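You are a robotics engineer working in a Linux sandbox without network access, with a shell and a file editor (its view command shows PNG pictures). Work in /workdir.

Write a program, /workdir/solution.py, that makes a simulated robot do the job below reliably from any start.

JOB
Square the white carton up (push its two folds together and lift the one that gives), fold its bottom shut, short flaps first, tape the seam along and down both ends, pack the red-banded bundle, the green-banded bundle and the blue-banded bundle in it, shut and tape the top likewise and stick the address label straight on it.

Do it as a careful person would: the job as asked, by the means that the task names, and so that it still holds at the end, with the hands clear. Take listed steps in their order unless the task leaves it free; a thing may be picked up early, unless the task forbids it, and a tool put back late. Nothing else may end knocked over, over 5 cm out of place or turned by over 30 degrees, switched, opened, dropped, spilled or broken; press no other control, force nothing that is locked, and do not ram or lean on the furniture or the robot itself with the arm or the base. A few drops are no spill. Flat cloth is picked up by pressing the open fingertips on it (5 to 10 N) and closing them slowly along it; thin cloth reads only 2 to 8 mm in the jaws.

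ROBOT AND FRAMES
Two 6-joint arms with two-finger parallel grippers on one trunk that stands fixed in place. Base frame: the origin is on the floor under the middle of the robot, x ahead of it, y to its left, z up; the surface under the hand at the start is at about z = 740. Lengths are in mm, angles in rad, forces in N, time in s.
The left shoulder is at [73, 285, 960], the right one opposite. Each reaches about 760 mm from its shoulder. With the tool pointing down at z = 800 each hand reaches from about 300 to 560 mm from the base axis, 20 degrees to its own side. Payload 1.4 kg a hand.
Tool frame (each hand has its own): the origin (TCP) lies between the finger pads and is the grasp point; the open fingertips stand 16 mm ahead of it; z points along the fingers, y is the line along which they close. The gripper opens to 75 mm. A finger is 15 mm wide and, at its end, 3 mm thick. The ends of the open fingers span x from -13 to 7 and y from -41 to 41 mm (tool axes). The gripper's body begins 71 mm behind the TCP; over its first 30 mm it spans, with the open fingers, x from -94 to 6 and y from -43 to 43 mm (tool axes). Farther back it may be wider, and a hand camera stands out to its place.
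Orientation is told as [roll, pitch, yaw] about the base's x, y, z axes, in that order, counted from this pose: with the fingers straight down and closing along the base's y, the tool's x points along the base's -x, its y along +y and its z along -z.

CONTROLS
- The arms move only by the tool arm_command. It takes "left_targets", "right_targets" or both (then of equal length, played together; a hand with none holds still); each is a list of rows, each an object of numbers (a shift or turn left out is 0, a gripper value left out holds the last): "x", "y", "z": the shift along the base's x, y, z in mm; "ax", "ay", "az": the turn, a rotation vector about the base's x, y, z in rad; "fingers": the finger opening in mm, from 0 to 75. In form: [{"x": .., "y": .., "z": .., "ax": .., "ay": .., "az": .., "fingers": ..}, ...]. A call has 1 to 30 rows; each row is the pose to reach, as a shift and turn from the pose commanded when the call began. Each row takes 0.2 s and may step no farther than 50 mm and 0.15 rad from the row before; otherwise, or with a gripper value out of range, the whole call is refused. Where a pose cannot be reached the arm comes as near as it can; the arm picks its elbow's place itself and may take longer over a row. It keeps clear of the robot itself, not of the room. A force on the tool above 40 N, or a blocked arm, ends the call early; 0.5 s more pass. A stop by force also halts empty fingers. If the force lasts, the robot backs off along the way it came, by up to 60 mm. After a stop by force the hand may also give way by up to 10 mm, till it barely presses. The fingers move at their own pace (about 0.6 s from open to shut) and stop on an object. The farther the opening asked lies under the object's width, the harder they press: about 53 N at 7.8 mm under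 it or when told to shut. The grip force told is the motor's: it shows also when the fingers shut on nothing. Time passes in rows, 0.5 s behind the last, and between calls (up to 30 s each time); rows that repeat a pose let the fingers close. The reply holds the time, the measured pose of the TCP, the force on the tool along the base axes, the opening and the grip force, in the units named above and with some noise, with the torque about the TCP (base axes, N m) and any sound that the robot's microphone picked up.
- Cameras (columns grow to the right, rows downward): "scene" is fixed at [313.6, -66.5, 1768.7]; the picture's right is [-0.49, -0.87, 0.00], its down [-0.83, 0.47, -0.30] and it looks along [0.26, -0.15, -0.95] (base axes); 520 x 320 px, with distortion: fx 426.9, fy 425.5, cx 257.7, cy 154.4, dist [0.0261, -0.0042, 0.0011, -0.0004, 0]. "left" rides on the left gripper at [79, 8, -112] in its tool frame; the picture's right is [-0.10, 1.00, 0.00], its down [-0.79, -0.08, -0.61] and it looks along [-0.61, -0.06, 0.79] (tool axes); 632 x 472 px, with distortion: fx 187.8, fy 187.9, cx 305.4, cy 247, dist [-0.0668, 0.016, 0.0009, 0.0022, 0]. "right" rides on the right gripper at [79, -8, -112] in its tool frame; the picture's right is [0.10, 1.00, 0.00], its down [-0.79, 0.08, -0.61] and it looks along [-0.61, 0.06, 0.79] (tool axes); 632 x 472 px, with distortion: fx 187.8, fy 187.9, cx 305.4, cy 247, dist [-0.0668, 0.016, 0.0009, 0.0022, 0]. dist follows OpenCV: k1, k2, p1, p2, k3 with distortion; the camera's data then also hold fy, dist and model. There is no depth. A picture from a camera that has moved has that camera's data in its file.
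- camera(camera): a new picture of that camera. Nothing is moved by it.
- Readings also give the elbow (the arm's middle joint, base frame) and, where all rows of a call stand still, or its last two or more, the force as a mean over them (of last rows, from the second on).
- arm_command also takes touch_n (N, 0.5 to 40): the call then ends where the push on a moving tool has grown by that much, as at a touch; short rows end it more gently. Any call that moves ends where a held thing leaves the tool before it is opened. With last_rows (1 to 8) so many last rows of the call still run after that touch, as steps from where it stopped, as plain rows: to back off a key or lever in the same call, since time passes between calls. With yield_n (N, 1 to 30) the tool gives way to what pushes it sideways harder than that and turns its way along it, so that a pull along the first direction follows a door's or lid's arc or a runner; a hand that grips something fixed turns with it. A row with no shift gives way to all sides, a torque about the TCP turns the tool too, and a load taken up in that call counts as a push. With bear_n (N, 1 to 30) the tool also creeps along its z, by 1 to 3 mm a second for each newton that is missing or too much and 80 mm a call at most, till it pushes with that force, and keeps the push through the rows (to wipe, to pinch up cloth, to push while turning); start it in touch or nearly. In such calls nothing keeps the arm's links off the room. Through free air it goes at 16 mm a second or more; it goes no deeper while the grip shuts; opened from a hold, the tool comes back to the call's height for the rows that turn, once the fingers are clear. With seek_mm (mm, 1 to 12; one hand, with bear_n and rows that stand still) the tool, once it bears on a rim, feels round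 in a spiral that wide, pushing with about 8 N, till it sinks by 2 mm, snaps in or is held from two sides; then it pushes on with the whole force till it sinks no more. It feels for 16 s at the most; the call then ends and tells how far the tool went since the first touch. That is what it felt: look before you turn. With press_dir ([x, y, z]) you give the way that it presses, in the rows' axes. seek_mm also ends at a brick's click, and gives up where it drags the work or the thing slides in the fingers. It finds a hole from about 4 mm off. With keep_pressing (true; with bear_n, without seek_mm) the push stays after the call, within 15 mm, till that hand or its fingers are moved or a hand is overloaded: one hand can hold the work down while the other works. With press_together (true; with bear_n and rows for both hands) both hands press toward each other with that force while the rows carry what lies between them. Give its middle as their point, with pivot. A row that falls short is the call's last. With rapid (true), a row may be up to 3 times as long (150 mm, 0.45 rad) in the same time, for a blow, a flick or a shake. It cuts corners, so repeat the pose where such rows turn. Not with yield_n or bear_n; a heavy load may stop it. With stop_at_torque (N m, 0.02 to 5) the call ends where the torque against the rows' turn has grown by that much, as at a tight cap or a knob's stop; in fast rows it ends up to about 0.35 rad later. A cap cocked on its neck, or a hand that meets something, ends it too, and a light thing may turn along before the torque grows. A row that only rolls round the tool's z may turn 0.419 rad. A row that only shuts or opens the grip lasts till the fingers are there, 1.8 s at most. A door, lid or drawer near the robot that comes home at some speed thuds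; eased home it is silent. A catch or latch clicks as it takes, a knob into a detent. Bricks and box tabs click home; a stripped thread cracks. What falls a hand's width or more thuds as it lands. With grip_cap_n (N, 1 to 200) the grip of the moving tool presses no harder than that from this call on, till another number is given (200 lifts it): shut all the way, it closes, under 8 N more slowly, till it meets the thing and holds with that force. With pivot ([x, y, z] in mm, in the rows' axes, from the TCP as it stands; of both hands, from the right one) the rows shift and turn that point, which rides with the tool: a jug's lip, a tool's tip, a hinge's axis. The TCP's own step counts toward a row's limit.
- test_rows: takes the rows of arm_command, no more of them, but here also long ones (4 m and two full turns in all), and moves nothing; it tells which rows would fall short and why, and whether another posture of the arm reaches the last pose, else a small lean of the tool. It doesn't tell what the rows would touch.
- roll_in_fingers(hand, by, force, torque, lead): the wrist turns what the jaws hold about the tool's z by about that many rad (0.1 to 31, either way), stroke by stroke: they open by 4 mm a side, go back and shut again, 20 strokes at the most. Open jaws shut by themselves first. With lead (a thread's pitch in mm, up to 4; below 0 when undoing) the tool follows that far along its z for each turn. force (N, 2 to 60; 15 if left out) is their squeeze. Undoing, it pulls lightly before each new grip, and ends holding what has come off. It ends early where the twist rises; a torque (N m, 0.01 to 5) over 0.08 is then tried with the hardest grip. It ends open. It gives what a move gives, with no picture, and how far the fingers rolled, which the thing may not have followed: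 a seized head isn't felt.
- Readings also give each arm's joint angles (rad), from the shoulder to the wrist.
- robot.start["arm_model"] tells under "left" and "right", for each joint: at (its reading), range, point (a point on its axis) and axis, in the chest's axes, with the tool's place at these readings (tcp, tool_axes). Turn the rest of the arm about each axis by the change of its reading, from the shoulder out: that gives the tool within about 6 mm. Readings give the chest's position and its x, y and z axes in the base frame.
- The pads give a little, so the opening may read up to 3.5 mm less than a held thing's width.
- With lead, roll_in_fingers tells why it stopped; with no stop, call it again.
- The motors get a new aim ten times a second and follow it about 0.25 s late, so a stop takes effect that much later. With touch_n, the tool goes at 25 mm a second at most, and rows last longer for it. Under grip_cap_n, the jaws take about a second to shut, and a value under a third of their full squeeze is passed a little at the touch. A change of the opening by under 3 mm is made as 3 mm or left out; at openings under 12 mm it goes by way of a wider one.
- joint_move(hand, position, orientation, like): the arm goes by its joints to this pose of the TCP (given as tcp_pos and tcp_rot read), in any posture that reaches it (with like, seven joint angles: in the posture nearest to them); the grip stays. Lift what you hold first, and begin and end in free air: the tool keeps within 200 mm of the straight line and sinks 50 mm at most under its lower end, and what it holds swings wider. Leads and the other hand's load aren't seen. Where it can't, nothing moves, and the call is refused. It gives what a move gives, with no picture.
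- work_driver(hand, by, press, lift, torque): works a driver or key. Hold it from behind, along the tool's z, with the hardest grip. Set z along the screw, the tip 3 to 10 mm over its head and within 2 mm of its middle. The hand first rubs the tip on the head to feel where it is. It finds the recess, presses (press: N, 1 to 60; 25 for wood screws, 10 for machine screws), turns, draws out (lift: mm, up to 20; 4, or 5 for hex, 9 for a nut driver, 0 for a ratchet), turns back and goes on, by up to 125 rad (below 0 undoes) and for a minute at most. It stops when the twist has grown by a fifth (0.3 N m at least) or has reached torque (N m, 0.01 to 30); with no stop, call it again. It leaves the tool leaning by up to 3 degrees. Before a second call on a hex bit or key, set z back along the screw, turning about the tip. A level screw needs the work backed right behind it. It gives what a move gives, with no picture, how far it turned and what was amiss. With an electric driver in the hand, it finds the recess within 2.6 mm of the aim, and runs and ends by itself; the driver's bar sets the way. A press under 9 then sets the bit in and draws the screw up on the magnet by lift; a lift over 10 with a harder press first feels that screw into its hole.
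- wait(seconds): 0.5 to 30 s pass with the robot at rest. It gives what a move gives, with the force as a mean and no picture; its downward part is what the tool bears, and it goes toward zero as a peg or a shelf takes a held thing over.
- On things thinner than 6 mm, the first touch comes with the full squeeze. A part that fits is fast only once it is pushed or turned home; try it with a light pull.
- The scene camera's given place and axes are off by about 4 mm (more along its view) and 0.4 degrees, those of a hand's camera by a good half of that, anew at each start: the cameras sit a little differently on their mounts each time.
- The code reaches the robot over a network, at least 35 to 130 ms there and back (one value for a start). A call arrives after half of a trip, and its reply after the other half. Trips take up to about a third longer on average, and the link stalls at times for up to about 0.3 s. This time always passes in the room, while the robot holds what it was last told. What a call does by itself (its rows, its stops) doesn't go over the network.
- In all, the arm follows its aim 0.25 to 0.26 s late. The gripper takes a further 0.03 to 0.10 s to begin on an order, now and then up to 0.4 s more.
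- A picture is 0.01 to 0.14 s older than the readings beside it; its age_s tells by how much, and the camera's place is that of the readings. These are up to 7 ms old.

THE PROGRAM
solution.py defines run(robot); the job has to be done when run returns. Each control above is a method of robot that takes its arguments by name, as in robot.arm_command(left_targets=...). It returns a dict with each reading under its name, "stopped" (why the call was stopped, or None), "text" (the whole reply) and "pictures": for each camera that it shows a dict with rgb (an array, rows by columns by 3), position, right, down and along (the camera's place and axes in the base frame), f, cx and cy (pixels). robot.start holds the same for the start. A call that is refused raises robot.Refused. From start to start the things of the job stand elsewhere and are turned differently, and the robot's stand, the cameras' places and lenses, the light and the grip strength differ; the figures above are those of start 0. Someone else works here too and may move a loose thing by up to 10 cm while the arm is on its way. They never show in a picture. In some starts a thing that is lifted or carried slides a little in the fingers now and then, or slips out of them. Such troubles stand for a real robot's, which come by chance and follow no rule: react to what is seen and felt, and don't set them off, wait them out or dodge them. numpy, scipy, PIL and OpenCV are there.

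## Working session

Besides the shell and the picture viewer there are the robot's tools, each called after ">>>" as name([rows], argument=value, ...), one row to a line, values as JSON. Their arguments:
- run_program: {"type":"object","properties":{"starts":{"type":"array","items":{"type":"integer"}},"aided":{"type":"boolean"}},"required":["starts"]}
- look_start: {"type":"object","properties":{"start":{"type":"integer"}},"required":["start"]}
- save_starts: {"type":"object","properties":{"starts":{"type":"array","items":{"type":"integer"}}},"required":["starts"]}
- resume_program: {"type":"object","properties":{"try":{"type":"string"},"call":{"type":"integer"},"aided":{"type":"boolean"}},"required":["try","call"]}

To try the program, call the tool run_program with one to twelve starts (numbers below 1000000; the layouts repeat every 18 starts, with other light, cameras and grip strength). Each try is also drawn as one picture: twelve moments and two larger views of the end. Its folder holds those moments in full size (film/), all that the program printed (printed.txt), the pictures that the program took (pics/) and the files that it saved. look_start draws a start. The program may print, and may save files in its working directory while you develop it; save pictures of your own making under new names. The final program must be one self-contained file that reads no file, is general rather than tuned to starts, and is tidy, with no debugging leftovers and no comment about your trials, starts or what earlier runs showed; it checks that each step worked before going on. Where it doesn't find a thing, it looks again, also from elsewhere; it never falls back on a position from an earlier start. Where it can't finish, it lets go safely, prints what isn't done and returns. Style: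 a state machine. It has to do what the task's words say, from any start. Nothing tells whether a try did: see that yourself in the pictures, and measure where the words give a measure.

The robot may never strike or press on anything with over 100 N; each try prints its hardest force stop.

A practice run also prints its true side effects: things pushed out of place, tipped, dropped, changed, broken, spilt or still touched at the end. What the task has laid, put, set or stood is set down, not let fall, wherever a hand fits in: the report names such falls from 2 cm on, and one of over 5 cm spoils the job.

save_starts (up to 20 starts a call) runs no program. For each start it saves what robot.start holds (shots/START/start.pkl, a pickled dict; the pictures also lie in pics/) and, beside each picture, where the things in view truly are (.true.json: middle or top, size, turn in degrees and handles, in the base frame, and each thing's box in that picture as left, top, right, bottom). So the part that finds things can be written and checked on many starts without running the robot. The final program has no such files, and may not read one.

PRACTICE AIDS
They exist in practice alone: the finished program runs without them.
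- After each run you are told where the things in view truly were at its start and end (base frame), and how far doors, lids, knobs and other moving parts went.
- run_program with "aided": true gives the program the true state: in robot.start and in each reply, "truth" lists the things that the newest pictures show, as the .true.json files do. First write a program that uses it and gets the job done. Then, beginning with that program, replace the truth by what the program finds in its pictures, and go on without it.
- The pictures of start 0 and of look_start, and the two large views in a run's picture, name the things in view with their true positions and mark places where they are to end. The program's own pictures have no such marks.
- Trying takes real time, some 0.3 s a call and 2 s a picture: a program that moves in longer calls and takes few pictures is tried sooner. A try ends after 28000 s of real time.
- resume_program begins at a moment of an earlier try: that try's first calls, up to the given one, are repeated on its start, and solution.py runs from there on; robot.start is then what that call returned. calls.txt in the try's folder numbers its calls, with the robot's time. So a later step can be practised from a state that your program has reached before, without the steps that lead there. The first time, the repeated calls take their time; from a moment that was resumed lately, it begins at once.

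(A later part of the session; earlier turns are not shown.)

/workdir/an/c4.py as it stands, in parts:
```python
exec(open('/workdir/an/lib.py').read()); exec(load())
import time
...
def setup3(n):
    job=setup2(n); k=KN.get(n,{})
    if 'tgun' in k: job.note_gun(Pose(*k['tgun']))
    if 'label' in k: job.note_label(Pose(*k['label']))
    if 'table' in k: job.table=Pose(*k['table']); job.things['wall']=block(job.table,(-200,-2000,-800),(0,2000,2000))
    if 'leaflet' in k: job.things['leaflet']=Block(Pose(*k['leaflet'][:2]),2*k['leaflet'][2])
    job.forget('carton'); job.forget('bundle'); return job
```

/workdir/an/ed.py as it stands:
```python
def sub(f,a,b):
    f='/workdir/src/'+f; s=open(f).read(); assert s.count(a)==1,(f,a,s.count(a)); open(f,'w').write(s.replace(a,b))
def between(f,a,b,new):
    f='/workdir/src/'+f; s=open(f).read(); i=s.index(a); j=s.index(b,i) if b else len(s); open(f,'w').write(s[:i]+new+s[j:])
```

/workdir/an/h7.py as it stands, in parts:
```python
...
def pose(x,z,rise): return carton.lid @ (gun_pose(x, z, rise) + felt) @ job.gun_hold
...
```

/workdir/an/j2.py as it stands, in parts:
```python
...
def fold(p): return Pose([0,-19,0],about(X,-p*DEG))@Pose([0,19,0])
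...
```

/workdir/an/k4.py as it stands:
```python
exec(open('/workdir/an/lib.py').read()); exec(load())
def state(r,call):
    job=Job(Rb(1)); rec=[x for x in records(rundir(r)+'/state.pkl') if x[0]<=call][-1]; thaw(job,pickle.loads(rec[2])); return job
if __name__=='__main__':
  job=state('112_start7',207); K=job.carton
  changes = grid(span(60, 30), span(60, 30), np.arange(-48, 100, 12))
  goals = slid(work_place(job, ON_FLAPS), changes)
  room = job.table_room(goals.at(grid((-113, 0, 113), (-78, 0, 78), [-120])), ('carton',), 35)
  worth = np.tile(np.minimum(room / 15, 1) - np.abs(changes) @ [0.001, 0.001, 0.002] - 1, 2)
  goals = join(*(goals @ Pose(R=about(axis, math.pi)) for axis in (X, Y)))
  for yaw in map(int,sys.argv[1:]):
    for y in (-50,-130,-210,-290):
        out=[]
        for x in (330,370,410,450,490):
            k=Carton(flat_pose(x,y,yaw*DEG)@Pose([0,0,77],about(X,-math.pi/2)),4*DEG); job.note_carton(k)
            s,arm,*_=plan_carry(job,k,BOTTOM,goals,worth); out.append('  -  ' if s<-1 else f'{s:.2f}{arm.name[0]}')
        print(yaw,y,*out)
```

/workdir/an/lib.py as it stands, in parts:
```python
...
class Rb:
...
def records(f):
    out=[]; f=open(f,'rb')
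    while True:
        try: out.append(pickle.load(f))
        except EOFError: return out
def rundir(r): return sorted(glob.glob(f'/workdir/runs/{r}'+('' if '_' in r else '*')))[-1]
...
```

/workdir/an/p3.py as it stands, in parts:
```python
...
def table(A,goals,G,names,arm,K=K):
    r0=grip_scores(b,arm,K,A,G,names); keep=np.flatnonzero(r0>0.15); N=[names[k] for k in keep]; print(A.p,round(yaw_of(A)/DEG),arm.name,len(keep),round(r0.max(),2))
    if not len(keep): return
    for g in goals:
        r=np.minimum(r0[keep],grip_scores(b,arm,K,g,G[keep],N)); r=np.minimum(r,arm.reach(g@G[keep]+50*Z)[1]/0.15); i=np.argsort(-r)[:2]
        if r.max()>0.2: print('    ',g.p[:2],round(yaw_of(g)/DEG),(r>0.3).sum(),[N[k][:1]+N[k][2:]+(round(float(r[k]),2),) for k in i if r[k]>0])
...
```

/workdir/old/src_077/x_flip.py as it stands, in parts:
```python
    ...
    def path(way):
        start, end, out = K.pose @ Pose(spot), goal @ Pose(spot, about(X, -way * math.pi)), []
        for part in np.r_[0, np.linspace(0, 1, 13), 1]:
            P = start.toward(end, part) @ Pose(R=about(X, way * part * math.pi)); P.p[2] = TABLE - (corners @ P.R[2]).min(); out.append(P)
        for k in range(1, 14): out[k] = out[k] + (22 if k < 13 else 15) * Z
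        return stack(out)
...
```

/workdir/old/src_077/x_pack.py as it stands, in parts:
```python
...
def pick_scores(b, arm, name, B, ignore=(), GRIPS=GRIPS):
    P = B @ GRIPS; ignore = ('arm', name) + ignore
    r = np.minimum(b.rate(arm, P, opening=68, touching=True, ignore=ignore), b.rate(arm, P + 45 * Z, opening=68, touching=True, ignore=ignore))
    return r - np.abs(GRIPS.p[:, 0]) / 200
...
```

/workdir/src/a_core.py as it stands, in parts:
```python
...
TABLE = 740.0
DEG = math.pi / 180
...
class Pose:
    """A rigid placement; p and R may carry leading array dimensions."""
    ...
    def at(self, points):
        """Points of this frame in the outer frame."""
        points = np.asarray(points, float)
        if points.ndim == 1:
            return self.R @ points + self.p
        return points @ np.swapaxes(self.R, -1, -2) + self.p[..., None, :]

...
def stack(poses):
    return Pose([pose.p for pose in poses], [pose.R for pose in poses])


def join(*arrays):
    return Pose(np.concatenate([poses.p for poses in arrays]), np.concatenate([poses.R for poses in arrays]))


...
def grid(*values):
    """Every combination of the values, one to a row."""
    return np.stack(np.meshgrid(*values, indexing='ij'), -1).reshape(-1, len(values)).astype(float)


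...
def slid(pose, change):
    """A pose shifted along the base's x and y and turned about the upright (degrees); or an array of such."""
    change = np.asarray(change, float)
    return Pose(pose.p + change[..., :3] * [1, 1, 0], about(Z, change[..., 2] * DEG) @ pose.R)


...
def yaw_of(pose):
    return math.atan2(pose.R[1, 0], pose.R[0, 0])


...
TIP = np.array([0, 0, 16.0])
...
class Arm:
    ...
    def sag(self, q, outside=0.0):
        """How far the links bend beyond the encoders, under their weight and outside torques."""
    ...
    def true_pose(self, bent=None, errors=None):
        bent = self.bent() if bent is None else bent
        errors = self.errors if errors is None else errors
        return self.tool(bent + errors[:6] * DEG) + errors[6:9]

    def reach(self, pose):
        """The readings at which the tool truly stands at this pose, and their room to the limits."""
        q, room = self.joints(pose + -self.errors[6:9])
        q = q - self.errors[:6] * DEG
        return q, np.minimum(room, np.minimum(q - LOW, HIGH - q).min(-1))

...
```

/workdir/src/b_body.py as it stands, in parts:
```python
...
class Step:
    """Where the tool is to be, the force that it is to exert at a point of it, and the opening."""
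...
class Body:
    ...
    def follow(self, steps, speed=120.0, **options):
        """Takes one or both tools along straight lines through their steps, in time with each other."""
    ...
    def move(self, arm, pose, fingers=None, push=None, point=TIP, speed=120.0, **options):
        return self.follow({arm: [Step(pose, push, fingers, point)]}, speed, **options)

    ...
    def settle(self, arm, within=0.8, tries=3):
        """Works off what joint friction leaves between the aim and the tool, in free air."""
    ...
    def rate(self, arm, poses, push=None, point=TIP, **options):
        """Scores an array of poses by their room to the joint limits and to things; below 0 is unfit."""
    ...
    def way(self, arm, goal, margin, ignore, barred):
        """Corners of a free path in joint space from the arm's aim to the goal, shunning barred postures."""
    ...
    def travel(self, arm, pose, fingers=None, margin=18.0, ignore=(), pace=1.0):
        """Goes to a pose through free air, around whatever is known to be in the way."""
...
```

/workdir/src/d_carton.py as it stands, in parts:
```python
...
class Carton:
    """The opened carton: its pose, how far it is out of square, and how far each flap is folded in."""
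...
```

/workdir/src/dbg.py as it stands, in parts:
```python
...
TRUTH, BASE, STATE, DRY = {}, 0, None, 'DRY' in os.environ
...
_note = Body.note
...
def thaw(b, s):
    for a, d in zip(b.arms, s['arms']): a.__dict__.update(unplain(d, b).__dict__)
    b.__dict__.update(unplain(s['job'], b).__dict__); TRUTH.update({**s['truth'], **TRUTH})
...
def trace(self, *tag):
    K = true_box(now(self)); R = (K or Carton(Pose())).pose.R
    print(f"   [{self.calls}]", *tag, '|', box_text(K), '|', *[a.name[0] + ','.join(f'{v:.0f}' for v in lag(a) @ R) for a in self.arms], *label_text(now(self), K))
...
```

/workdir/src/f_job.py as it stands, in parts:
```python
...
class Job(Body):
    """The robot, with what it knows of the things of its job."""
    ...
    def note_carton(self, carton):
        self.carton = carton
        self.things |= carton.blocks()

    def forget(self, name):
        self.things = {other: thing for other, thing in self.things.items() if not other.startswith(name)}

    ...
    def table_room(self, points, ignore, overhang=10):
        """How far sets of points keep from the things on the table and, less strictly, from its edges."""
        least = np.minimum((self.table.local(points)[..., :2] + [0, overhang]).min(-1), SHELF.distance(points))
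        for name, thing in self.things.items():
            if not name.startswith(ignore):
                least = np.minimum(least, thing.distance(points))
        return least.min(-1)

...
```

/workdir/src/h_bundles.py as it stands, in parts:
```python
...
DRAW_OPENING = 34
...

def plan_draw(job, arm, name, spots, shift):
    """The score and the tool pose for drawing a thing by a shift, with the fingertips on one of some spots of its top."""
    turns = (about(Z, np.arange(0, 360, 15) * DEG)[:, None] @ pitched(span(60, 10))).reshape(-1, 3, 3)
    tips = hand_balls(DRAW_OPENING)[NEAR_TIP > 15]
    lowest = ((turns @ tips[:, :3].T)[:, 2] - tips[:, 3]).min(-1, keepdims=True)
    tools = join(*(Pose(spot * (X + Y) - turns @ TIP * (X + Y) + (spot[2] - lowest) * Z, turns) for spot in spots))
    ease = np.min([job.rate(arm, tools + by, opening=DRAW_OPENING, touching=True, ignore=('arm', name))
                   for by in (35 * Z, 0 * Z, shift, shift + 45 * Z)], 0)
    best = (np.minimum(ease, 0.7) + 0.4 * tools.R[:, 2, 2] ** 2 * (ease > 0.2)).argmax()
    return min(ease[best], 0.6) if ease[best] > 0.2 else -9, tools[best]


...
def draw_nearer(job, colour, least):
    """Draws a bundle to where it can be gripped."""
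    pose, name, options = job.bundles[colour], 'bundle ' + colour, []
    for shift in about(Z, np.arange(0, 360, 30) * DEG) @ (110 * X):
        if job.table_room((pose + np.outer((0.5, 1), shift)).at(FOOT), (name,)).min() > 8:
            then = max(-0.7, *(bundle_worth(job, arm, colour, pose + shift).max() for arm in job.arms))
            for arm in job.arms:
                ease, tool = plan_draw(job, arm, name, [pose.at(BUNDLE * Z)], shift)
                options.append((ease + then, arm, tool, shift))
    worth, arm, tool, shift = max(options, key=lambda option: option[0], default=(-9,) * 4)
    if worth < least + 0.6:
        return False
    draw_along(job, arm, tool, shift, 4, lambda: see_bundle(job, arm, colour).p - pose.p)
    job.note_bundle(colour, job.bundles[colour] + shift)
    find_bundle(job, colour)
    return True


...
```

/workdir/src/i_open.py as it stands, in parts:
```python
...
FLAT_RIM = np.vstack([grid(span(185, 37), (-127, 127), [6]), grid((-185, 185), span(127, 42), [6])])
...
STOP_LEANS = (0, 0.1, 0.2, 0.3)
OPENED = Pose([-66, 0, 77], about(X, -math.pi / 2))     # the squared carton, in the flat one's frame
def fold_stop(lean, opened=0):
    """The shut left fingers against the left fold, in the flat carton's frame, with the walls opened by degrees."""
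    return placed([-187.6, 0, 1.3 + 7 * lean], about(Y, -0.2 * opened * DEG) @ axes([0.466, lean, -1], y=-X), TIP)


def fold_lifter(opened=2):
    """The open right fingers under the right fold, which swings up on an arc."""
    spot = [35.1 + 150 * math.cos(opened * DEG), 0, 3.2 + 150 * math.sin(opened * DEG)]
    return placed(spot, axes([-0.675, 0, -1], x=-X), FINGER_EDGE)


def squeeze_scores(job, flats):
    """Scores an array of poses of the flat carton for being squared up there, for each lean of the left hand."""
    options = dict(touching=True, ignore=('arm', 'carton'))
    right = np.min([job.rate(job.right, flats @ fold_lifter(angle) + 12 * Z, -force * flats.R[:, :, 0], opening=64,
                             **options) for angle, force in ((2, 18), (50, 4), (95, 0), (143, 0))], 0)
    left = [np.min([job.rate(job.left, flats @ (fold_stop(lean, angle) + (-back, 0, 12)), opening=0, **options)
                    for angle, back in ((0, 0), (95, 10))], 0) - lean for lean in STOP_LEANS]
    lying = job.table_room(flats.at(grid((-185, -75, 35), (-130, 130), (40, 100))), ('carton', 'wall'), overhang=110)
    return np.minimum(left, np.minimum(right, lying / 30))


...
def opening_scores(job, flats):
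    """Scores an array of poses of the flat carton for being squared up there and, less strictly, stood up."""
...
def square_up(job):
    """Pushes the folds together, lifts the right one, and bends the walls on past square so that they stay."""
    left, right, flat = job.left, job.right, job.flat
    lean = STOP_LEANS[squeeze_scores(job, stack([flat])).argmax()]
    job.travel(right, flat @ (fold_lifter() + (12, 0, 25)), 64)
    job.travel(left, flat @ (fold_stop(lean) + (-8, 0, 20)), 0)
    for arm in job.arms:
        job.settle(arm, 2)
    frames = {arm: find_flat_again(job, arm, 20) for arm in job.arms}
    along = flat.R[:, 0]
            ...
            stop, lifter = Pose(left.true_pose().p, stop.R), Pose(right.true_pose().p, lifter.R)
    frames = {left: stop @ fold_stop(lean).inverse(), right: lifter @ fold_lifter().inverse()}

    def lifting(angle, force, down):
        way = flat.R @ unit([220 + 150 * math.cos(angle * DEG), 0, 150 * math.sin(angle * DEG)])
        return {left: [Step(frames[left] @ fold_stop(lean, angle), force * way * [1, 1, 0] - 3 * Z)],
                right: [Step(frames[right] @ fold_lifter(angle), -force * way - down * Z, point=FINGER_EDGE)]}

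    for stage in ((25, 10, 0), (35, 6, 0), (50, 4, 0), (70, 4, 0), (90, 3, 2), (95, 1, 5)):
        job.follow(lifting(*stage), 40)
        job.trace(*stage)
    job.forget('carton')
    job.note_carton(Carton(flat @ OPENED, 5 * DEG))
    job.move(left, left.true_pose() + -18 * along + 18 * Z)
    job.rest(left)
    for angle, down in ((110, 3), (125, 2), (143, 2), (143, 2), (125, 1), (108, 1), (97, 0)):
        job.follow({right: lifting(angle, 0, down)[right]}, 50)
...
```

```bash
cd /workdir && cat > /tmp/e.py <<'E'
import sys; sys.path.insert(0,'/workdir/an')
from ed import *
between('i_open.py','''    for stage in ((25, 10, 0)''',None,'''    for stage in ((25, 10, 0), (35, 6, 0), (50, 4, 0), (70, 4, 0), (88, 3, 2), (90, 1.5, 5)):
        job.follow(lifting(*stage), 40)
        job.trace(*stage)
    job.forget('carton')
    job.note_carton(Carton(flat @ OPENED))
    job.move(left, left.true_pose() + -18 * along + 18 * Z)
    bend_on(job, frames[left])
    return stand_up


def bend_on(job, flat):
    """The left hand takes over on the upper wall, and bends the walls on past square so that they stay."""
    left, right = job.left, job.right
    shift = flat.R @ (roof_spot(137) - roof_spot(90))
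    ease, tool = plan_draw(job, left, ('carton',), [flat.at(roof_spot(90))], shift)
    job.trace('roof', round(ease, 2), np.round(tool.R[:, 2] @ flat.R, 2))
    job.travel(left, tool + 30 * Z, DRAW_OPENING, margin=10)
    job.settle(left, 3, 2)
    job.move(left, tool, push=-6 * Z, speed=40)
    job.move(right, right.true_pose() + flat.R @ [30, 0, 25], speed=60)
    job.trace('taken over')
    for angle, down in ((105, 6), (120, 5), (137, 5), (137, 5), (137, 5), (120, 2), (100, 1), (88, 0)):
        job.move(left, tool + flat.R @ (roof_spot(angle) - roof_spot(90)), push=-down * Z, speed=50)
        job.trace(angle, down)
    job.shift(left, 35 * Z, speed=50)
''')
sub('i_open.py','''def squeeze_scores(''','''def roof_spot(opened):
    """A spot on the upper wall, near the right fold."""
    return np.array([-25 + 150 * math.cos(opened * DEG), 0, 3 + 150 * math.sin(opened * DEG)])


def squeeze_scores(''')
sub('i_open.py','((2, 18), (50, 4), (95, 0), (143, 0))','((2, 18), (50, 4), (90, 0))')
sub('i_open.py','''lifts the right one, and bends the walls on past square so that they stay."""''','''and lifts the right one till the walls stand square."""''')
sub('h_bundles.py','def plan_draw(job, arm, name, spots, shift):','def plan_draw(job, arm, ignore, spots, shift):')
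sub('h_bundles.py',"touching=True, ignore=('arm', name))","touching=True, ignore=ignore)")
sub('h_bundles.py',"plan_draw(job, arm, name, [pose","plan_draw(job, arm, ('arm', name), [pose")
E
python3 /tmp/e.py; grep -n "plan_draw" src/*.py; cat an/c4.py | head -30
```

```text
src/h_bundles.py:23:def plan_draw(job, arm, ignore, spots, shift):
src/h_bundles.py:212:                ease, tool = plan_draw(job, arm, ('arm', name), [pose.at(BUNDLE * Z)], shift)
src/i_open.py:154:    ease, tool = plan_draw(job, left, ('carton',), [flat.at(roof_spot(90))], shift)
src/l_gun.py:119:        ease, tool = plan_draw(job, job.right, 'gun', pose.at(grid(span(16, 16), span(16, 16), [27])), shifts[number])
exec(open('/workdir/an/lib.py').read()); exec(load())
import time
def setup(n):
    T=truth(n); TRUTH.clear(); TRUTH.update(T); job=Job(Rb(n))
    for a in job.arms:
        a.q=np.array([0.25 if a is job.left else -0.55, -0.25, 1.45, 1.35, math.pi / 2, 0]); a.sent=a.read=a.tool(a.q); a.aim=Step(a.sent)
    for c in BANDS: job.note_bundle(c,true_pose_of(c+'-banded bundle'))
    job.note_flat(true_flat()); L=true_pose_of('address label') if 'address label' in T else flat_pose(760,-80,-150*DEG); L.p[2]=LABEL_HEIGHT; job.note_label(L)
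    G=(true_pose_of('red tape gun') if 'red tape gun' in T else flat_pose(120,-620,-40*DEG))@Pose([31.4,6.2,29]); job.note_gun(G)
    return job
def tables():
    if os.path.exists('/workdir/an/tables.pkl'): return pickle.load(open('/workdir/an/tables.pkl','rb'))
    out={}
    for d in sorted(glob.glob('/workdir/runs/07[89]*')+glob.glob('/workdir/runs/08[01]*')):
        n=int(d.split('start')[1])
        try:
            job=Job(Rb(1)); TRUTH.clear(); thaw(job,pickle.loads(records(d+'/state.pkl')[-1][2])); T=job.table
            if T is None and n not in out:
                job,S=stored(os.path.basename(d)); T=None
            if T: out[n]=(T.p,T.R)
        except Exception as e: print(d,e)
    pickle.dump(out,open('/workdir/an/tables.pkl','wb')); return out
def setup2(n):
    job=setup(n); t=tables().get(n)
    job.table=Pose(*t) if t else flat_pose(560,170,-136*DEG)
    if not t:
        loc=job.table.local(np.array([p.p for p in job.bundles.values()]+[job.flat.p])); job.table=job.table@Pose([min(0,loc[:,0].min()-65),min(0,loc[:,1].min()-70),0])
    L=true_pose_of('carton leaflet') if 'carton leaflet' in TRUTH else flat_pose(640,-480,-130*DEG); L=L@Pose([0,-80,0]); job.things['leaflet']=block(L@LEAN,(-215,0,-30),(215,312,4))
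    job.things['wall']=block(job.table,(-200,-2000,-800),(0,2000,2000)); return job
```

```bash
cd /workdir && sed -i "s/plan_draw(job, job.right, 'gun', pose/plan_draw(job, job.right, ('arm', 'gun'), pose/" src/l_gun.py && cat > an/n1.py <<'E'
__name__='x'; exec(open('/workdir/an/k4.py').read())
for d in sorted(glob.glob('/workdir/runs/11[24]*')):
    R=[x for x in records(d+'/state.pkl') if x[1]=='square_up']
    if not R: continue
    job=Job(Rb(1)); thaw(job,pickle.loads(R[0][2])); flat=job.flat; r=job.right
    r.q=r.reach(flat@fold_lifter(90))[0]; r.sent=r.tool(r.q); r.fingers=64
    job.forget('carton'); job.note_carton(Carton(flat @ OPENED))
    shift = flat.R @ (roof_spot(137) - roof_spot(90))
    ease, tool = plan_draw(job, job.left, ('carton',), [flat.at(roof_spot(90))], shift)
    l=job.left; l.fingers=0; P=flat@fold_stop(0.1,90)+ -18*flat.R[:,0]+18*Z; l.aim=Step(P); l.q=l.reach(P)[0]
    try: w=len(job.way(l,l.reach(tool+30*Z)[0],10,(),[]))
    except Failed as e: w=e
    print(os.path.basename(d),np.round(flat.p[:2]),round(yaw_of(flat)/DEG),round(ease,2),np.round(tool.R[:,2]@flat.R,2),np.round(tool.R[:,0]@flat.R,1),w,np.round(l.reach(tool)[0]-l.q,1),'sq %.2f'%squeeze_scores(job,stack([flat])).max())
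job=state('114_start7',133); j2=None
exec(open('/workdir/an/c4.py').read().split('import time')[1]); import time
j2=setup3(7)
for j in (job,j2):
    print('table',j.table.p,yaw_of(j.table)/DEG)
    for n,t in j.things.items():
        if n in('leaflet','label sheet','wall') : print(n,np.round(t.pose.p),round(yaw_of(t.pose)/DEG),t.half)
print(TRUTH['carton leaflet'])
E
python3 an/n1.py; grep -E "flat|leaflet" runs/114_start7/printed.txt | head -12 | cut -c1-120; sed -n '/^def find_leaflet/,/^def /p;/^def survey/,$p' src/g_survey.py
```

```text
112_start0 [ 406. -281.] -110 0.6 [ 0.81  0.3  -0.5 ] [-0.5 -0.2 -0.9] 10 [ 0.3 -0.6  0.7 -0.8  0.1 -0.7] sq 0.70
112_start1 [ 441. -188.] -92 0.6 [ 0.77  0.02 -0.64] [-0.6 -0.  -0.8] 8 [ 0.4 -0.  -0.6  0.3  0.1 -1.1] sq 0.78
112_start11 [ 319. -169.] -96 0.6 [ 0.58 -0.27 -0.77] [ 0.7 -0.3  0.6] 8 [ 0.3  0.1 -0.8  0.9 -0.   1.4] sq 0.77
112_start13 [ 311. -231.] -103 0.6 [ 0.77 -0.02 -0.64] [-0.6  0.  -0.8] 8 [ 0.4 -0.  -0.6  0.3  0.  -1.1] sq 0.46
112_start16 [ 325. -233.] -98 0.6 [ 0.76 -0.09 -0.64] [-0.6  0.1 -0.8] 8 [ 0.4  0.  -0.7  0.5 -0.  -1.2] sq 0.56
112_start4 [ 365. -250.] -100 0.6 [ 0.75  0.13 -0.64] [-0.6 -0.1 -0.8] 8 [ 0.4 -0.1 -0.5  0.2  0.2 -0.9] sq 1.00
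112_start7 [ 365. -141.] -94 0.6 [ 0.58 -0.28 -0.77] [ 0.7 -0.3  0.6] 8 [ 0.3  0.2 -0.9  0.9  0.   1.4] sq 0.18
114_start108 [ 407. -275.] -110 0.6 [ 0.81  0.3  -0.5 ] [-0.5 -0.2 -0.9] 10 [ 0.4 -0.6  0.8 -0.8  0.1 -0.7] sq 0.70
114_start110 [ 391. -236.] -102 0.6 [ 0.75  0.16 -0.64] [-0.6 -0.1 -0.8] 8 [ 0.4 -0.1 -0.3  0.1  0.2 -0.9] sq 1.00
114_start112 [ 382. -257.] -108 0.6 [ 0.73  0.23 -0.64] [-0.6 -0.2 -0.8] 11 [ 0.4 -0.2 -0.2 -0.1  0.2 -0.8] sq 0.90
114_start113 [ 334. -133.] -87 0.6 [ 0.54 -0.35 -0.77] [ 0.6 -0.4  0.6] 8 [ 0.3  0.2 -1.   1.1 -0.1  1.2] sq 0.43
114_start123 [ 344. -270.] -106 0.6 [ 0.74  0.21 -0.64] [-0.6 -0.2 -0.8] 8 [ 0.4 -0.1 -0.3  0.1  0.2 -0.8] sq 1.00
114_start125 [ 409. -272.] -102 0.6 [ 0.85  0.19 -0.5 ] [-0.5 -0.1 -0.9] 8 [ 0.3 -0.2 -0.1 -0.3  0.1 -0.8] sq 0.80
114_start7 [ 406. -111.] -88 0.6 [ 0.55 -0.34 -0.77] [ 0.7 -0.4  0.6] 8 [ 0.3  0.3 -1.1  1.1 -0.   1.2] sq 0.19
table [626.06 275.91 740.  ] -135.18771371105908
label sheet [ 705. -125.  815.] -126 [38. 57.  2.]
leaflet [ 607. -449.  869.] -141 [215. 156.  17.]
wall [ 697.  346. 1340.] -135 [ 100. 2000. 1400.]
table [588.68 227.05 740.  ] -136.0
label sheet [ 709. -129.  815.] -126 [38. 57.  2.]
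leaflet [ 648. -487.  869.] -130 [215. 156.  17.]
wall [ 661.  297. 1340.] -136 [ 100. 2000. 1400.]
[113] -> place_flat t=0 real=379
   [115] flat [ 362.6  -181.15  740.  ] -138 -13.32 -0.0 | [ 362. -184.  747.] yaw -139 [ 0. -1. -0.] th 2 L0 R-0 F0 B0 
[119] -> place_flat t=243 real=411
   [121] flat [ 393.35 -111.23  740.  ] -98 -0.89 -0.0 | [ 394. -114.  746.] yaw -99 [-0. -1.  0.] th 2 L0 R-0 F0 B0 | l
[125] -> place_flat t=259 real=438
   [127] flat [ 401.71 -102.73  740.  ] -89 -0.1 -0.0 | [ 403. -108.  747.] yaw -89 [ 0. -1. -0.] th 2 L0 R-0 F0 B0 | l0
[131] -> place_flat t=273 real=461
   [133] flat [ 406.32 -111.03  740.  ] -88 0.11 -0.0 | [ 407. -114.  747.] yaw -88 [ 0. -1. -0.] th 2 L0 R-0 F0 B0 | l0
NEAR 141 right leaflet -3
NEAR 142 right leaflet -2
NEAR 143 right leaflet 1
NEAR 144 right leaflet 0
def survey(job):
    """Finds the things, and learns from the flat carton how far the arms are off their readings."""
    job.rest(job.left)
    job.shot(job.left)
    shots = overview(job)
    guess, sightings = find_flat(shots)
    if len(sightings) < 2:
        raise Failed('the flat carton is not in sight')
    job.flat = calibrate(sightings, FLAT, guess)[0]
    job.note_flat(job.flat)
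    place_things(job, shots)
    for arm in (job.right, job.left):
        study_arm(job, arm, sightings)
        job.rest(arm)
    if len(sightings) < 12:
        raise Failed('the flat carton was not seen often enough')
    missing = place_things(job, overview(job))
    if missing:
        raise Failed('not found: ' + ', '.join(missing))
    return shelveTraceback (most recent call last):
  File "/workdir/an/n1.py", line 21, in <module>
    print(TRUTH['carton leaflet'])
          ~~~~~^^^^^^^^^^^^^^^^^^
KeyError: 'carton leaflet'
```

```bash
cd /workdir && cat > an/n2.py <<'E'
__name__='x'; exec(open('/workdir/an/k4.py').read())
job=state(sys.argv[1],int(sys.argv[2]))
xs,ys=range(270,471,20),range(-260,-59,20)
for yaw in map(int,sys.argv[3:]):
    print(yaw,*[f'{y:9d}' for y in ys])
    for x in xs:
        F=slid(Pose(TABLE*Z),grid([x],ys,[yaw]))
        options = dict(touching=True, ignore=('arm', 'carton'))
        parts={f'{k}':job.rate(job.right, F @ fold_lifter(a) + 12 * Z, -f * F.R[:, :, 0], opening=64, **options) for k,(a, f) in zip('abc',((2, 18), (50, 4), (90, 0)))}
        parts['l']=np.max([np.min([job.rate(job.left, F @ (fold_stop(lean, angle) + (-back, 0, 12)), opening=0, **options) for angle, back in ((0, 0), (95, 10))], 0) - lean for lean in STOP_LEANS],0)
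        parts['y']=job.table_room(F.at(grid((-185, -75, 35), (-130, 130), (40, 100))), ('carton', 'wall'), overhang=110)/30
        parts['r']=job.table_room(F.at(FLAT_RIM), ('carton',), 110) / 25
        V=np.array(list(parts.values())); o=opening_scores(job,F)
        print(x,*[f'{max(V[:,k].min(),-.9):4.1f}{list(parts)[V[:,k].argmin()]}/{max(o[k],0):.1f}' for k in range(len(ys))])
E
python3 an/n2.py 114_start7 133 -80 -90 -100
```

```text
-80      -260      -240      -220      -200      -180      -160      -140      -120      -100       -80       -60
270 -0.9l/0.0 -0.9l/0.0 -0.9l/0.0 -0.9l/0.0 -0.9l/0.0 -0.9r/0.0 -0.9r/0.0 -0.9r/0.0 -0.9r/0.0 -0.9r/0.0 -0.9r/0.0
290 -0.9a/0.0 -0.9a/0.0 -0.9a/0.0 -0.9l/0.0 -0.9l/0.0 -0.9r/0.0 -0.9r/0.0 -0.9r/0.0 -0.9r/0.0 -0.9r/0.0 -0.9r/0.0
310 -0.9a/0.0 -0.9a/0.0 -0.9a/0.0 -0.9a/0.0 -0.9a/0.0 -0.9r/0.0 -0.9r/0.0 -0.9r/0.0 -0.9r/0.0 -0.9r/0.0 -0.9r/0.0
330 -0.9a/0.0 -0.9a/0.0 -0.9a/0.0 -0.9a/0.0 -0.9a/0.0 -0.7a/0.0 -0.9r/0.0 -0.9r/0.0 -0.9r/0.0 -0.9r/0.0 -0.9r/0.0
350 -0.9a/0.0 -0.9a/0.0 -0.9a/0.0 -0.9a/0.0 -0.9a/0.0 -0.9a/0.0 -0.6r/0.0 -0.9r/0.0 -0.9r/0.0 -0.9r/0.0 -0.9r/0.0
370 -0.9a/0.0 -0.9a/0.0 -0.9a/0.0 -0.9a/0.0 -0.9a/0.0 -0.9a/0.0 -0.9a/0.0 -0.6r/0.0 -0.9r/0.0 -0.9r/0.0 -0.9r/0.0
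390 -0.9a/0.0 -0.9a/0.0 -0.9a/0.0 -0.9a/0.0 -0.9a/0.0 -0.9a/0.0 -0.9a/0.0 -0.8a/0.0 -0.6r/0.0 -0.9r/0.0 -0.9r/0.0
410 -0.9a/0.0 -0.9a/0.0 -0.9a/0.0 -0.9a/0.0 -0.9a/0.0 -0.9a/0.0 -0.9a/0.0 -0.9a/0.0 -0.5a/0.0 -0.6r/0.0 -0.9r/0.0
430 -0.9a/0.0 -0.6r/0.0 -0.9a/0.0 -0.9a/0.0 -0.9a/0.0 -0.9a/0.0 -0.9a/0.0 -0.9a/0.0 -0.9a/0.0 -0.3a/0.0 -0.6r/0.0
450 -0.9a/0.0 -0.9a/0.0 -0.5a/0.0 -0.9a/0.0 -0.9a/0.0 -0.9a/0.0 -0.9a/0.0 -0.9a/0.0 -0.9a/0.0 -0.8a/0.0 -0.1y/0.0
470 -0.9a/0.0 -0.9a/0.0 -0.9a/0.0 -0.9a/0.0 -0.5r/0.0 -0.9a/0.0 -0.9a/0.0 -0.9a/0.0 -0.9a/0.0 -0.9a/0.0 -0.5a/0.0
-90      -260      -240      -220      -200      -180      -160      -140      -120      -100       -80       -60
270 -0.9a/0.0 -0.9a/0.0 -0.9a/0.0 -0.9a/0.0 -0.9r/0.0 -0.9r/0.0 -0.9r/0.0 -0.9r/0.0 -0.9r/0.0 -0.9r/0.0 -0.9r/0.0
290 -0.9a/0.0 -0.9a/0.0 -0.9a/0.0 -0.9a/0.0 -0.9a/0.0 -0.9r/0.0 -0.9r/0.0 -0.9r/0.0 -0.9r/0.0 -0.9r/0.0 -0.9r/0.0
310 -0.9a/0.0 -0.9a/0.0 -0.9a/0.0 -0.9a/0.0 -0.9a/0.0 -0.9r/0.0 -0.9r/0.0 -0.9r/0.0 -0.9r/0.0 -0.9r/0.0 -0.9r/0.0
330 -0.9a/0.0 -0.9a/0.0 -0.9a/0.0 -0.9a/0.0 -0.9a/0.0 -0.4y/0.0 -0.9r/0.0 -0.9r/0.0 -0.9r/0.0 -0.9r/0.0 -0.9r/0.0
350 -0.9a/0.0 -0.9a/0.0 -0.9a/0.0 -0.9a/0.0 -0.6a/0.0  0.1y/0.0 -0.4y/0.0 -0.9r/0.0 -0.9r/0.0 -0.9r/0.0 -0.9r/0.0
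370 -0.9a/0.0 -0.9a/0.0 -0.9a/0.0 -0.9a/0.0 -0.9a/0.0 -0.4a/0.0  0.1y/0.0 -0.4y/0.0 -0.9r/0.0 -0.9r/0.0 -0.9r/0.0
390 -0.9a/0.0 -0.9a/0.0 -0.9a/0.0 -0.9a/0.0 -0.9a/0.0 -0.9a/0.0 -0.2a/0.0  0.1y/0.0 -0.4y/0.0 -0.9r/0.0 -0.9r/0.0
410 -0.9a/0.0 -0.9a/0.0 -0.9a/0.0 -0.9a/0.0 -0.9a/0.0 -0.9a/0.0 -0.7a/0.0  0.1a/0.1  0.1y/0.0 -0.4y/0.0 -0.9r/0.0
430 -0.9a/0.0 -0.9a/0.0 -0.9a/0.0 -0.9a/0.0 -0.9a/0.0 -0.9a/0.0 -0.9a/0.0 -0.4a/0.0  0.3a/0.3  0.0y/0.0 -0.4r/0.0
450 -0.9a/0.0 -0.9a/0.0 -0.9a/0.0 -0.9a/0.0 -0.9a/0.0 -0.9a/0.0 -0.9a/0.0 -0.9a/0.0 -0.2a/0.0  0.5y/0.4  0.0y/0.0
470 -0.9a/0.0 -0.9a/0.0 -0.9a/0.0 -0.9a/0.0 -0.9a/0.0 -0.9a/0.0 -0.9a/0.0 -0.9a/0.0 -0.7a/0.0  0.1a/0.1  0.5y/0.3
-100      -260      -240      -220      -200      -180      -160      -140      -120      -100       -80       -60
270 -0.9a/0.0 -0.9a/0.0 -0.9a/0.0 -0.9a/0.0 -0.9a/0.0 -0.9r/0.0 -0.9r/0.0 -0.9r/0.0 -0.9r/0.0 -0.9r/0.0 -0.9r/0.0
290 -0.9a/0.0 -0.9a/0.0 -0.9a/0.0 -0.9a/0.0 -0.9a/0.0 -0.9r/0.0 -0.9r/0.0 -0.9r/0.0 -0.9r/0.0 -0.9r/0.0 -0.9r/0.0
310 -0.9a/0.0 -0.9a/0.0 -0.9a/0.0 -0.9a/0.0 -0.9a/0.0 -0.9a/0.0 -0.9r/0.0 -0.9r/0.0 -0.9r/0.0 -0.9r/0.0 -0.9r/0.0
330 -0.9a/0.0 -0.9a/0.0 -0.9a/0.0 -0.9a/0.0 -0.9a/0.0 -0.9a/0.0 -0.6a/0.0 -0.9r/0.0 -0.9r/0.0 -0.9r/0.0 -0.9r/0.0
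350 -0.9a/0.0 -0.9a/0.0 -0.9a/0.0 -0.9a/0.0 -0.9a/0.0 -0.9a/0.0 -0.4a/0.0 -0.6r/0.0 -0.9r/0.0 -0.9r/0.0 -0.9r/0.0
370 -0.9a/0.0 -0.9a/0.0 -0.9a/0.0 -0.9a/0.0 -0.9a/0.0 -0.4a/0.0  0.3a/0.3 -0.1y/0.0 -0.6r/0.0 -0.9r/0.0 -0.9r/0.0
390 -0.9a/0.0 -0.9a/0.0 -0.9a/0.0 -0.9a/0.0 -0.5a/0.0  0.2a/0.2  0.9y/0.9  0.4y/0.4 -0.1y/0.0 -0.6r/0.0 -0.9r/0.0
410 -0.9a/0.0 -0.9a/0.0 -0.9a/0.0 -0.8a/0.0 -0.5a/0.0  0.3a/0.3  1.0a/1.0  0.9y/0.9  0.4y/0.4 -0.1y/0.0 -0.6r/0.0
430 -0.9a/0.0 -0.9a/0.0 -0.9a/0.0 -0.9a/0.0 -0.9a/0.0 -0.2a/0.0  0.5a/0.5  1.0a/1.0  0.9y/0.9  0.4y/0.4 -0.1y/0.0
450 -0.9a/0.0 -0.9a/0.0 -0.9a/0.0 -0.9a/0.0 -0.9a/0.0 -0.7a/0.0  0.0a/0.0  0.8a/0.8  1.0a/1.0  0.8l/0.8  0.4y/0.4
470 -0.9a/0.0 -0.9a/0.0 -0.9a/0.0 -0.9a/0.0 -0.9a/0.0 -0.9a/0.0 -0.4a/0.0  0.3a/0.3  0.9l/0.9  0.7l/0.7  0.1l/0.1
```

```bash
cd /workdir && cat > an/n3.py <<'E'
__name__='x'; exec(open('/workdir/an/k4.py').read())
for r in sys.argv[1:]:
    print(r); last=None
    for c,tag,s in records(rundir(r)+'/state.pkl'):
        if tag not in('shelve','place_flat'): continue
        job=Job(Rb(1)); TRUTH.clear(); thaw(job,pickle.loads(s))
        t=' '.join(f"{k[0]}({p.p[0]:.0f},{p.p[1]:.0f},{(yaw_of(p)/DEG+90)%180-90:.0f}){'S' if p.p[2]>800 else ''}" for k,p in job.bundles.items())
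        if last is None: print('  table',np.round(job.table.p[:2]),round(yaw_of(job.table)/DEG),'flat',np.round(job.flat.p[:2]),round(yaw_of(job.flat)/DEG))
        last=t; print('  ',c,t)
        if tag=='place_flat' or c>150: break
E
python3 an/n3.py 114_start116 114_start122 114_start10 114_start117 114_start120 114_start110 114_start125; cat an/m12.py
```

```text
114_start116
  table [524. 157.] -137 flat [ 208. -273.] -129
   69 r(495,53,32) g(533,-85,-47) b(447,-125,-61)
   84 r(114,85,-15)S g(533,-85,-47) b(447,-125,-61)
   98 r(114,85,-15)S g(115,-104,-16)S b(447,-125,-61)
   111 r(114,85,-15)S g(115,-104,-16)S b(446,-122,-61)
   123 r(114,85,-15)S g(115,-104,-16)S b(448,-122,-60)
   136 r(114,85,-15)S g(115,-104,-16)S b(448,-123,-60)
   148 r(114,85,-15)S g(115,-104,-16)S b(449,-120,-60)
   162 r(114,85,-15)S g(115,-104,-16)S b(450,-120,-60)
114_start122
  table [482. 204.] -135 flat [ 254. -299.] -135
   69 r(584,53,-37) g(362,-26,50) b(447,-81,21)
   83 r(584,53,-37) g(118,-9,-15)S b(447,-81,21)
   99 r(584,53,-37) g(118,-9,-15)S b(115,-106,-15)S
   109 r(586,54,-37) g(118,-9,-15)S b(115,-106,-15)S
   120 r(586,54,-37) g(118,-9,-15)S b(115,-106,-15)S
   130 r(586,55,-38) g(118,-9,-15)S b(115,-106,-15)S
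   141 r(585,52,-38) g(118,-9,-15)S b(115,-106,-15)S
   152 r(586,53,-38) g(118,-9,-15)S b(115,-106,-15)S
114_start10
  table [575. 170.] -137 flat [ 299. -334.] -122
   68 r(677,-17,-23) g(441,-50,49) b(529,-155,33)
   91 r(681,-15,-33) g(441,-50,49) b(529,-155,33)
   104 r(681,-15,-33) g(117,-10,-15)S b(529,-155,33)
   120 r(681,-15,-33) g(117,-10,-15)S b(110,85,-14)S
   142 r(686,-19,-33) g(117,-10,-15)S b(110,85,-14)S
   153 r(683,-18,-34) g(117,-10,-15)S b(110,85,-14)S
114_start117
  table [589. 233.] -136 flat [ 317. -229.] -135
   69 r(490,26,66) g(685,17,70) b(592,-153,-33)
   84 r(118,-14,-15)S g(685,17,70) b(592,-153,-33)
   99 r(118,-14,-15)S g(685,17,70) b(114,-103,-15)S
   110 r(118,-14,-15)S g(682,20,76) b(114,-103,-15)S
   119 r(118,-14,-15)S g(688,20,76) b(114,-103,-15)S
   129 r(118,-14,-15)S g(683,19,76) b(114,-103,-15)S
   138 r(118,-14,-15)S g(684,19,76) b(114,-103,-15)S
   147 r(118,-14,-15)S g(687,21,76) b(114,-103,-15)S
   155 r(118,-14,-15)S g(688,18,76) b(114,-103,-15)S
114_start120
  table [582. 160.] -136 flat [ 312. -275.] -121
   68 r(658,-45,-80) g(513,-56,-62) b(578,-330,-66)
   83 r(658,-45,-80) g(117,-10,15)S b(578,-330,-66)
   98 r(658,-45,-80) g(117,-10,15)S b(114,-104,-0)S
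   109 r(659,-42,-79) g(117,-10,15)S b(114,-104,-0)S
   119 r(657,-43,-79) g(117,-10,15)S b(114,-104,-0)S
   129 r(658,-43,-79) g(117,-10,15)S b(114,-104,-0)S
   139 r(659,-41,-78) g(117,-10,15)S b(114,-104,-0)S
   150 r(659,-44,-81) g(117,-10,15)S b(114,-104,-0)S
   161 r(659,-44,-81) g(117,-10,15)S b(114,-104,-0)S
114_start110
  table [578. 162.] -136 flat [ 297. -343.] -160
   68 r(557,19,38) g(530,-177,48) b(582,-285,-51)
   83 r(114,-12,-15)S g(530,-177,48) b(582,-285,-51)
   99 r(114,-12,-15)S g(130,-110,-15)S b(582,-285,-51)
   104 r(114,-12,-15)S g(130,-110,-15)S b(637,-306,-56)
   109 r(114,-12,-15)S g(130,-110,-15)S b(584,-285,-52)
   124 r(114,-12,-15)S g(130,-110,-15)S b(122,85,-15)S
   124 r(114,-12,-15)S g(130,-110,-15)S b(122,85,-15)S
114_start125
  table [627. 132.] -136 flat [ 352. -359.] -117
   68 r(668,-98,15) g(535,-49,15) b(630,-246,-11)
   81 r(77,-4,-14)S g(535,-49,15) b(630,-246,-11)
   95 r(77,-4,-14)S g(120,-101,14)S b(630,-246,-11)
   109 r(77,-4,-14)S g(120,-101,14)S b(128,85,-16)S
   109 r(77,-4,-14)S g(120,-101,14)S b(128,85,-16)S
exec(open('/workdir/an/c4.py').read())
def pick_bundle(job,arm,colour,grip,hold):
    q,room=arm.reach(job.bundles[colour]@grip); sc=grip_scores(job,arm,colour,job.bundles[colour],stack([grip]))[0]
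    k=np.argwhere(norm(GRIPS.p-grip.p)+norm((GRIPS.R-grip.R).reshape(*GRIPS.p.shape[:2],9))<1e-6)[0]
    out.append(f"{colour[0]}{arm.name[0].upper()} s{sc:.1f} c{GRIP_COSTS[k[0],k[1]]:.2f} p{math.degrees(math.acos(-grip.R[2,2])):.0f}")
def lay_bundle(job,arm,colour,hold,goal): job.note_bundle(colour,goal); out.append(f"->{goal.p[0]:.0f},{goal.p[1]:.0f};")
def drag(job,arm,corners,force): out.append(f"DRAG {arm.name[0]} p{math.degrees(math.acos(-corners[0].R[2,2])):.0f} {np.round(corners[0].p)} {np.round(corners[1].p-corners[0].p)[:2]} room {arm.reach(corners[0])[1]:.2f};")
def see_bundle(job,arm,colour): return job.bundles[colour]
def find_bundle(job,colour): pass
Job.rest=Job.travel=Job.move=Job.settle=lambda *a,**k: None
for n in map(int,sys.argv[1:]):
    job=setup3(n); job.note_flat(true_flat()); out=[]; t=time.time()
    for c in BANDS: job.note_bundle(c,true_pose_of(c+'-banded bundle'))
    try:
        for it in range(8):
            if shelve(job) is not shelve: break
    except Failed as e: out.append(str(e))
    print(n,*out,f't{time.time()-t:.0f}',flush=True)
```

```bash
cd /workdir && cat > an/n4.py <<'E'
__name__='x'; exec(open('/workdir/an/k4.py').read())
r,a,b,h=sys.argv[1],int(sys.argv[2]),int(sys.argv[3]),sys.argv[4]; name=sys.argv[5] if len(sys.argv)>5 else '@'
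job=state(r,a); L=records(rundir(r)+'/log.pkl'); arm=getattr(job,h)
for k in range(a,b+1):
    _note(job,L[k]); P=arm.true_pose(arm.q+arm.sag(arm.q))
    print(k,f"t{L[k]['t']:.1f}",'tip',np.round(P.at(TIP)),'z',np.round(P.R[:,2],2),'q',np.round(arm.q,2),'F',np.round(arm.force),'o%.0f'%arm.opening,*[f"{np.round(t['centre'])}{t.get('yaw',0):.0f}" for t in L[k].get('truth') or [] if name in t['name']])
E
python3 an/n4.py 114_start117 100 107 left green; python3 an/n4.py 114_start122 100 106 left red;  python3 an/n4.py 114_start120 99 106 left red; python3 an/n4.py 114_start120 141 146 left red
```

```text
100 t204.5 tip [ 320.  234. 1122.] z [ 0.54 -0.13 -0.83] q [ 0.23 -0.23  1.44  1.34  1.57  0.  ] F [ 0. -1.  0.] o72 [691.  24. 757.]-104
101 t208.6 tip [685.  20. 816.] z [ 0.67 -0.38 -0.64] q [ 0.4   1.24  0.66  0.34  1.48 -0.07] F [-12.   5.   0.] o34 [691.  24. 757.]-104
100 t197.6 tip [580.  50. 815.] z [ 0.66  0.37 -0.65] q [0.61 1.04 1.   0.63 2.29 0.88] F [-7.  6.  1.] o34 [593.  50. 757.]-37
101 t198.3 tip [583.  52. 815.] z [ 0.66  0.38 -0.64] q [0.6  1.04 0.99 0.63 2.29 0.9 ] F [-5.  3.  0.] o34 [593.  50. 757.]-37
99 t204.8 tip [ 320.  233. 1122.] z [ 0.54 -0.14 -0.83] q [ 0.28 -0.24  1.43  1.34  1.66 -0.  ] F [-0. -0.  0.] o72 [666. -37. 757.]-79 [ 193. -541.  769.]-36
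100 t208.9 tip [659. -43. 816.] z [ 0.66 -0.38 -0.64] q [0.54 1.25 0.65 0.33 1.65 0.  ] F [-4.  3.  0.] o34 [666. -37. 757.]-79 [ 193. -541.  769.]-36
141 t307.8 tip [660. -40. 812.] z [ 0.67 -0.38 -0.64] q [ 0.54  1.24  0.69  0.3   1.65 -0.01] F [ 4. -1.  0.] o34 [666. -38. 757.]-79 [ 193. -541.  769.]-36Traceback (most recent call last):
  File "/workdir/an/n4.py", line 6, in <module>
    print(k,f"t{L[k]['t']:.1f}",'tip',np.round(P.at(TIP)),'z',np.round(P.R[:,2],2),'q',np.round(arm.q,2),'F',np.round(arm.force),'o%.0f'%arm.opening,*[f"{np.round(t['centre'])}{t.get('yaw',0):.0f}" for t in L[k].get('truth') or [] if name in t['name']])
                ~~~~^^^^^
KeyError: 't'
Traceback (most recent call last):
  File "/workdir/an/n4.py", line 6, in <module>
    print(k,f"t{L[k]['t']:.1f}",'tip',np.round(P.at(TIP)),'z',np.round(P.R[:,2],2),'q',np.round(arm.q,2),'F',np.round(arm.force),'o%.0f'%arm.opening,*[f"{np.round(t['centre'])}{t.get('yaw',0):.0f}" for t in L[k].get('truth') or [] if name in t['name']])
                ~~~~^^^^^
KeyError: 't'
Traceback (most recent call last):
  File "/workdir/an/n4.py", line 6, in <module>
    print(k,f"t{L[k]['t']:.1f}",'tip',np.round(P.at(TIP)),'z',np.round(P.R[:,2],2),'q',np.round(arm.q,2),'F',np.round(arm.force),'o%.0f'%arm.opening,*[f"{np.round(t['centre'])}{t.get('yaw',0):.0f}" for t in L[k].get('truth') or [] if name in t['name']])
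                ~~~~^^^^^
KeyError: 't'
Traceback (most recent call last):
  File "/workdir/an/n4.py", line 6, in <module>
    print(k,f"t{L[k]['t']:.1f}",'tip',np.round(P.at(TIP)),'z',np.round(P.R[:,2],2),'q',np.round(arm.q,2),'F',np.round(arm.force),'o%.0f'%arm.opening,*[f"{np.round(t['centre'])}{t.get('yaw',0):.0f}" for t in L[k].get('truth') or [] if name in t['name']])
                ~~~~^^^^^
KeyError: 't'
```

```bash
cd /workdir && sed -i "s/L\[k\]\['t'\]/L[k].get('t',0)/; s/if name in t\['name'\]/if name+'-' in t['name']/" an/n4.py; python3 an/n4.py 114_start117 103 107 left green; python3 an/n4.py 114_start122 103 106 left red;  python3 an/n4.py 114_start120 102 106 left red; python3 an/n4.py 114_start120 143 146 left red; grep "^10[3-7]" runs/114_start122/calls.txt | cut -c1-250
```

```text
103 t209.7 tip [682.  20. 793.] z [ 0.66 -0.38 -0.64] q [ 0.4   1.25  0.74  0.26  1.48 -0.07] F [ 1. -0.  1.] o34 [691.  24. 757.]-104
104 t211.7 tip [679.  20. 770.] z [ 0.66 -0.38 -0.65] q [ 0.4   1.28  0.77  0.22  1.48 -0.07] F [-7.  3.  3.] o34 [691.  24. 757.]-104
105 t214.2 tip [624.  24. 741.] z [ 0.61 -0.37 -0.7 ] q [ 0.43  1.12  1.17  0.03  1.49 -0.06] F [-1. -1.  1.] o34 [691.  24. 757.]-104
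106 t215.0 tip [625.  24. 742.] z [ 0.61 -0.37 -0.7 ] q [ 0.43  1.12  1.17  0.04  1.48 -0.06] F [ 1. -0. -0.] o34 [691.  24. 757.]-104
107 t215.8 tip [625.  24. 742.] z [ 0.61 -0.37 -0.7 ] q [ 0.43  1.12  1.17  0.04  1.48 -0.06] F [ 0.  0. -0.] o34 [691.  24. 757.]-104
103 t199.3 tip [585.  52. 796.] z [ 0.66  0.38 -0.65] q [0.6  1.08 1.   0.59 2.29 0.9 ] F [ 0. -0.  1.] o34 [593.  50. 757.]-37
104 t201.1 tip [582.  51. 772.] z [ 0.66  0.37 -0.65] q [0.6  1.11 1.02 0.54 2.28 0.9 ] F [-3.  2.  3.] o34 [593.  50. 757.]-37
105 t204.2 tip [469.   1. 744.] z [ 0.6   0.38 -0.7 ] q [0.81 1.04 1.23 0.67 2.31 1.17] F [-1.  1.  0.] o34 [593.  50. 757.]-37
106 t206.0 tip [468.   2. 785.] z [ 0.6   0.38 -0.7 ] q [0.81 0.96 1.21 0.78 2.3  1.17] F [ 0.  1. -1.] o34 [593.  50. 757.]-37
102 t209.9 tip [660. -43. 800.] z [ 0.67 -0.38 -0.64] q [ 0.54  1.27  0.67  0.28  1.65 -0.  ] F [-3.  2.  1.] o34 [666. -37. 757.]-79
103 t210.7 tip [658. -43. 792.] z [ 0.67 -0.38 -0.64] q [ 0.54  1.27  0.71  0.25  1.65 -0.01] F [ 9. -6. -1.] o34 [666. -37. 757.]-79
104 t212.9 tip [656. -44. 773.] z [ 0.66 -0.39 -0.64] q [ 0.54  1.3   0.73  0.21  1.65 -0.01] F [-8.  6.  5.] o34 [666. -38. 757.]-79
105 t216.3 tip [530. -33. 742.] z [ 0.6  -0.36 -0.71] q [ 0.66  0.94  1.55 -0.15  1.72  0.07] F [ 3. -1.  1.] o34 [666. -38. 757.]-79
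106 t218.1 tip [526. -30. 778.] z [ 0.6  -0.36 -0.72] q [ 0.66  0.84  1.56 -0.05  1.72  0.06] F [ 0. -0. -1.] o34 [666. -38. 757.]-79
143 t308.8 tip [659. -42. 794.] z [ 0.66 -0.38 -0.65] q [ 0.54  1.28  0.67  0.29  1.65 -0.01] F [-9.  6.  1.] o34 [666. -38. 757.]-79
144 t311.0 tip [657. -44. 773.] z [ 0.66 -0.39 -0.65] q [ 0.54  1.31  0.7   0.23  1.65 -0.01] F [-1.  1.  4.] o34 [666. -38. 757.]-79
145 t313.6 tip [595. -39. 746.] z [ 0.61 -0.37 -0.7 ] q [0.59 1.12 1.17 0.02 1.67 0.02] F [-2.  0. -0.] o34 [666. -38. 757.]-79
146 t314.4 tip [596. -39. 747.] z [ 0.61 -0.37 -0.7 ] q [0.59 1.12 1.16 0.03 1.67 0.02] F [-2.  1. -0.] o34 [666. -38. 757.]-79
103 199.3 s arm_command
104 201.1 s arm_command
105 204.2 s arm_command
106 206.0 s arm_command
107 209.2 s arm_command
```

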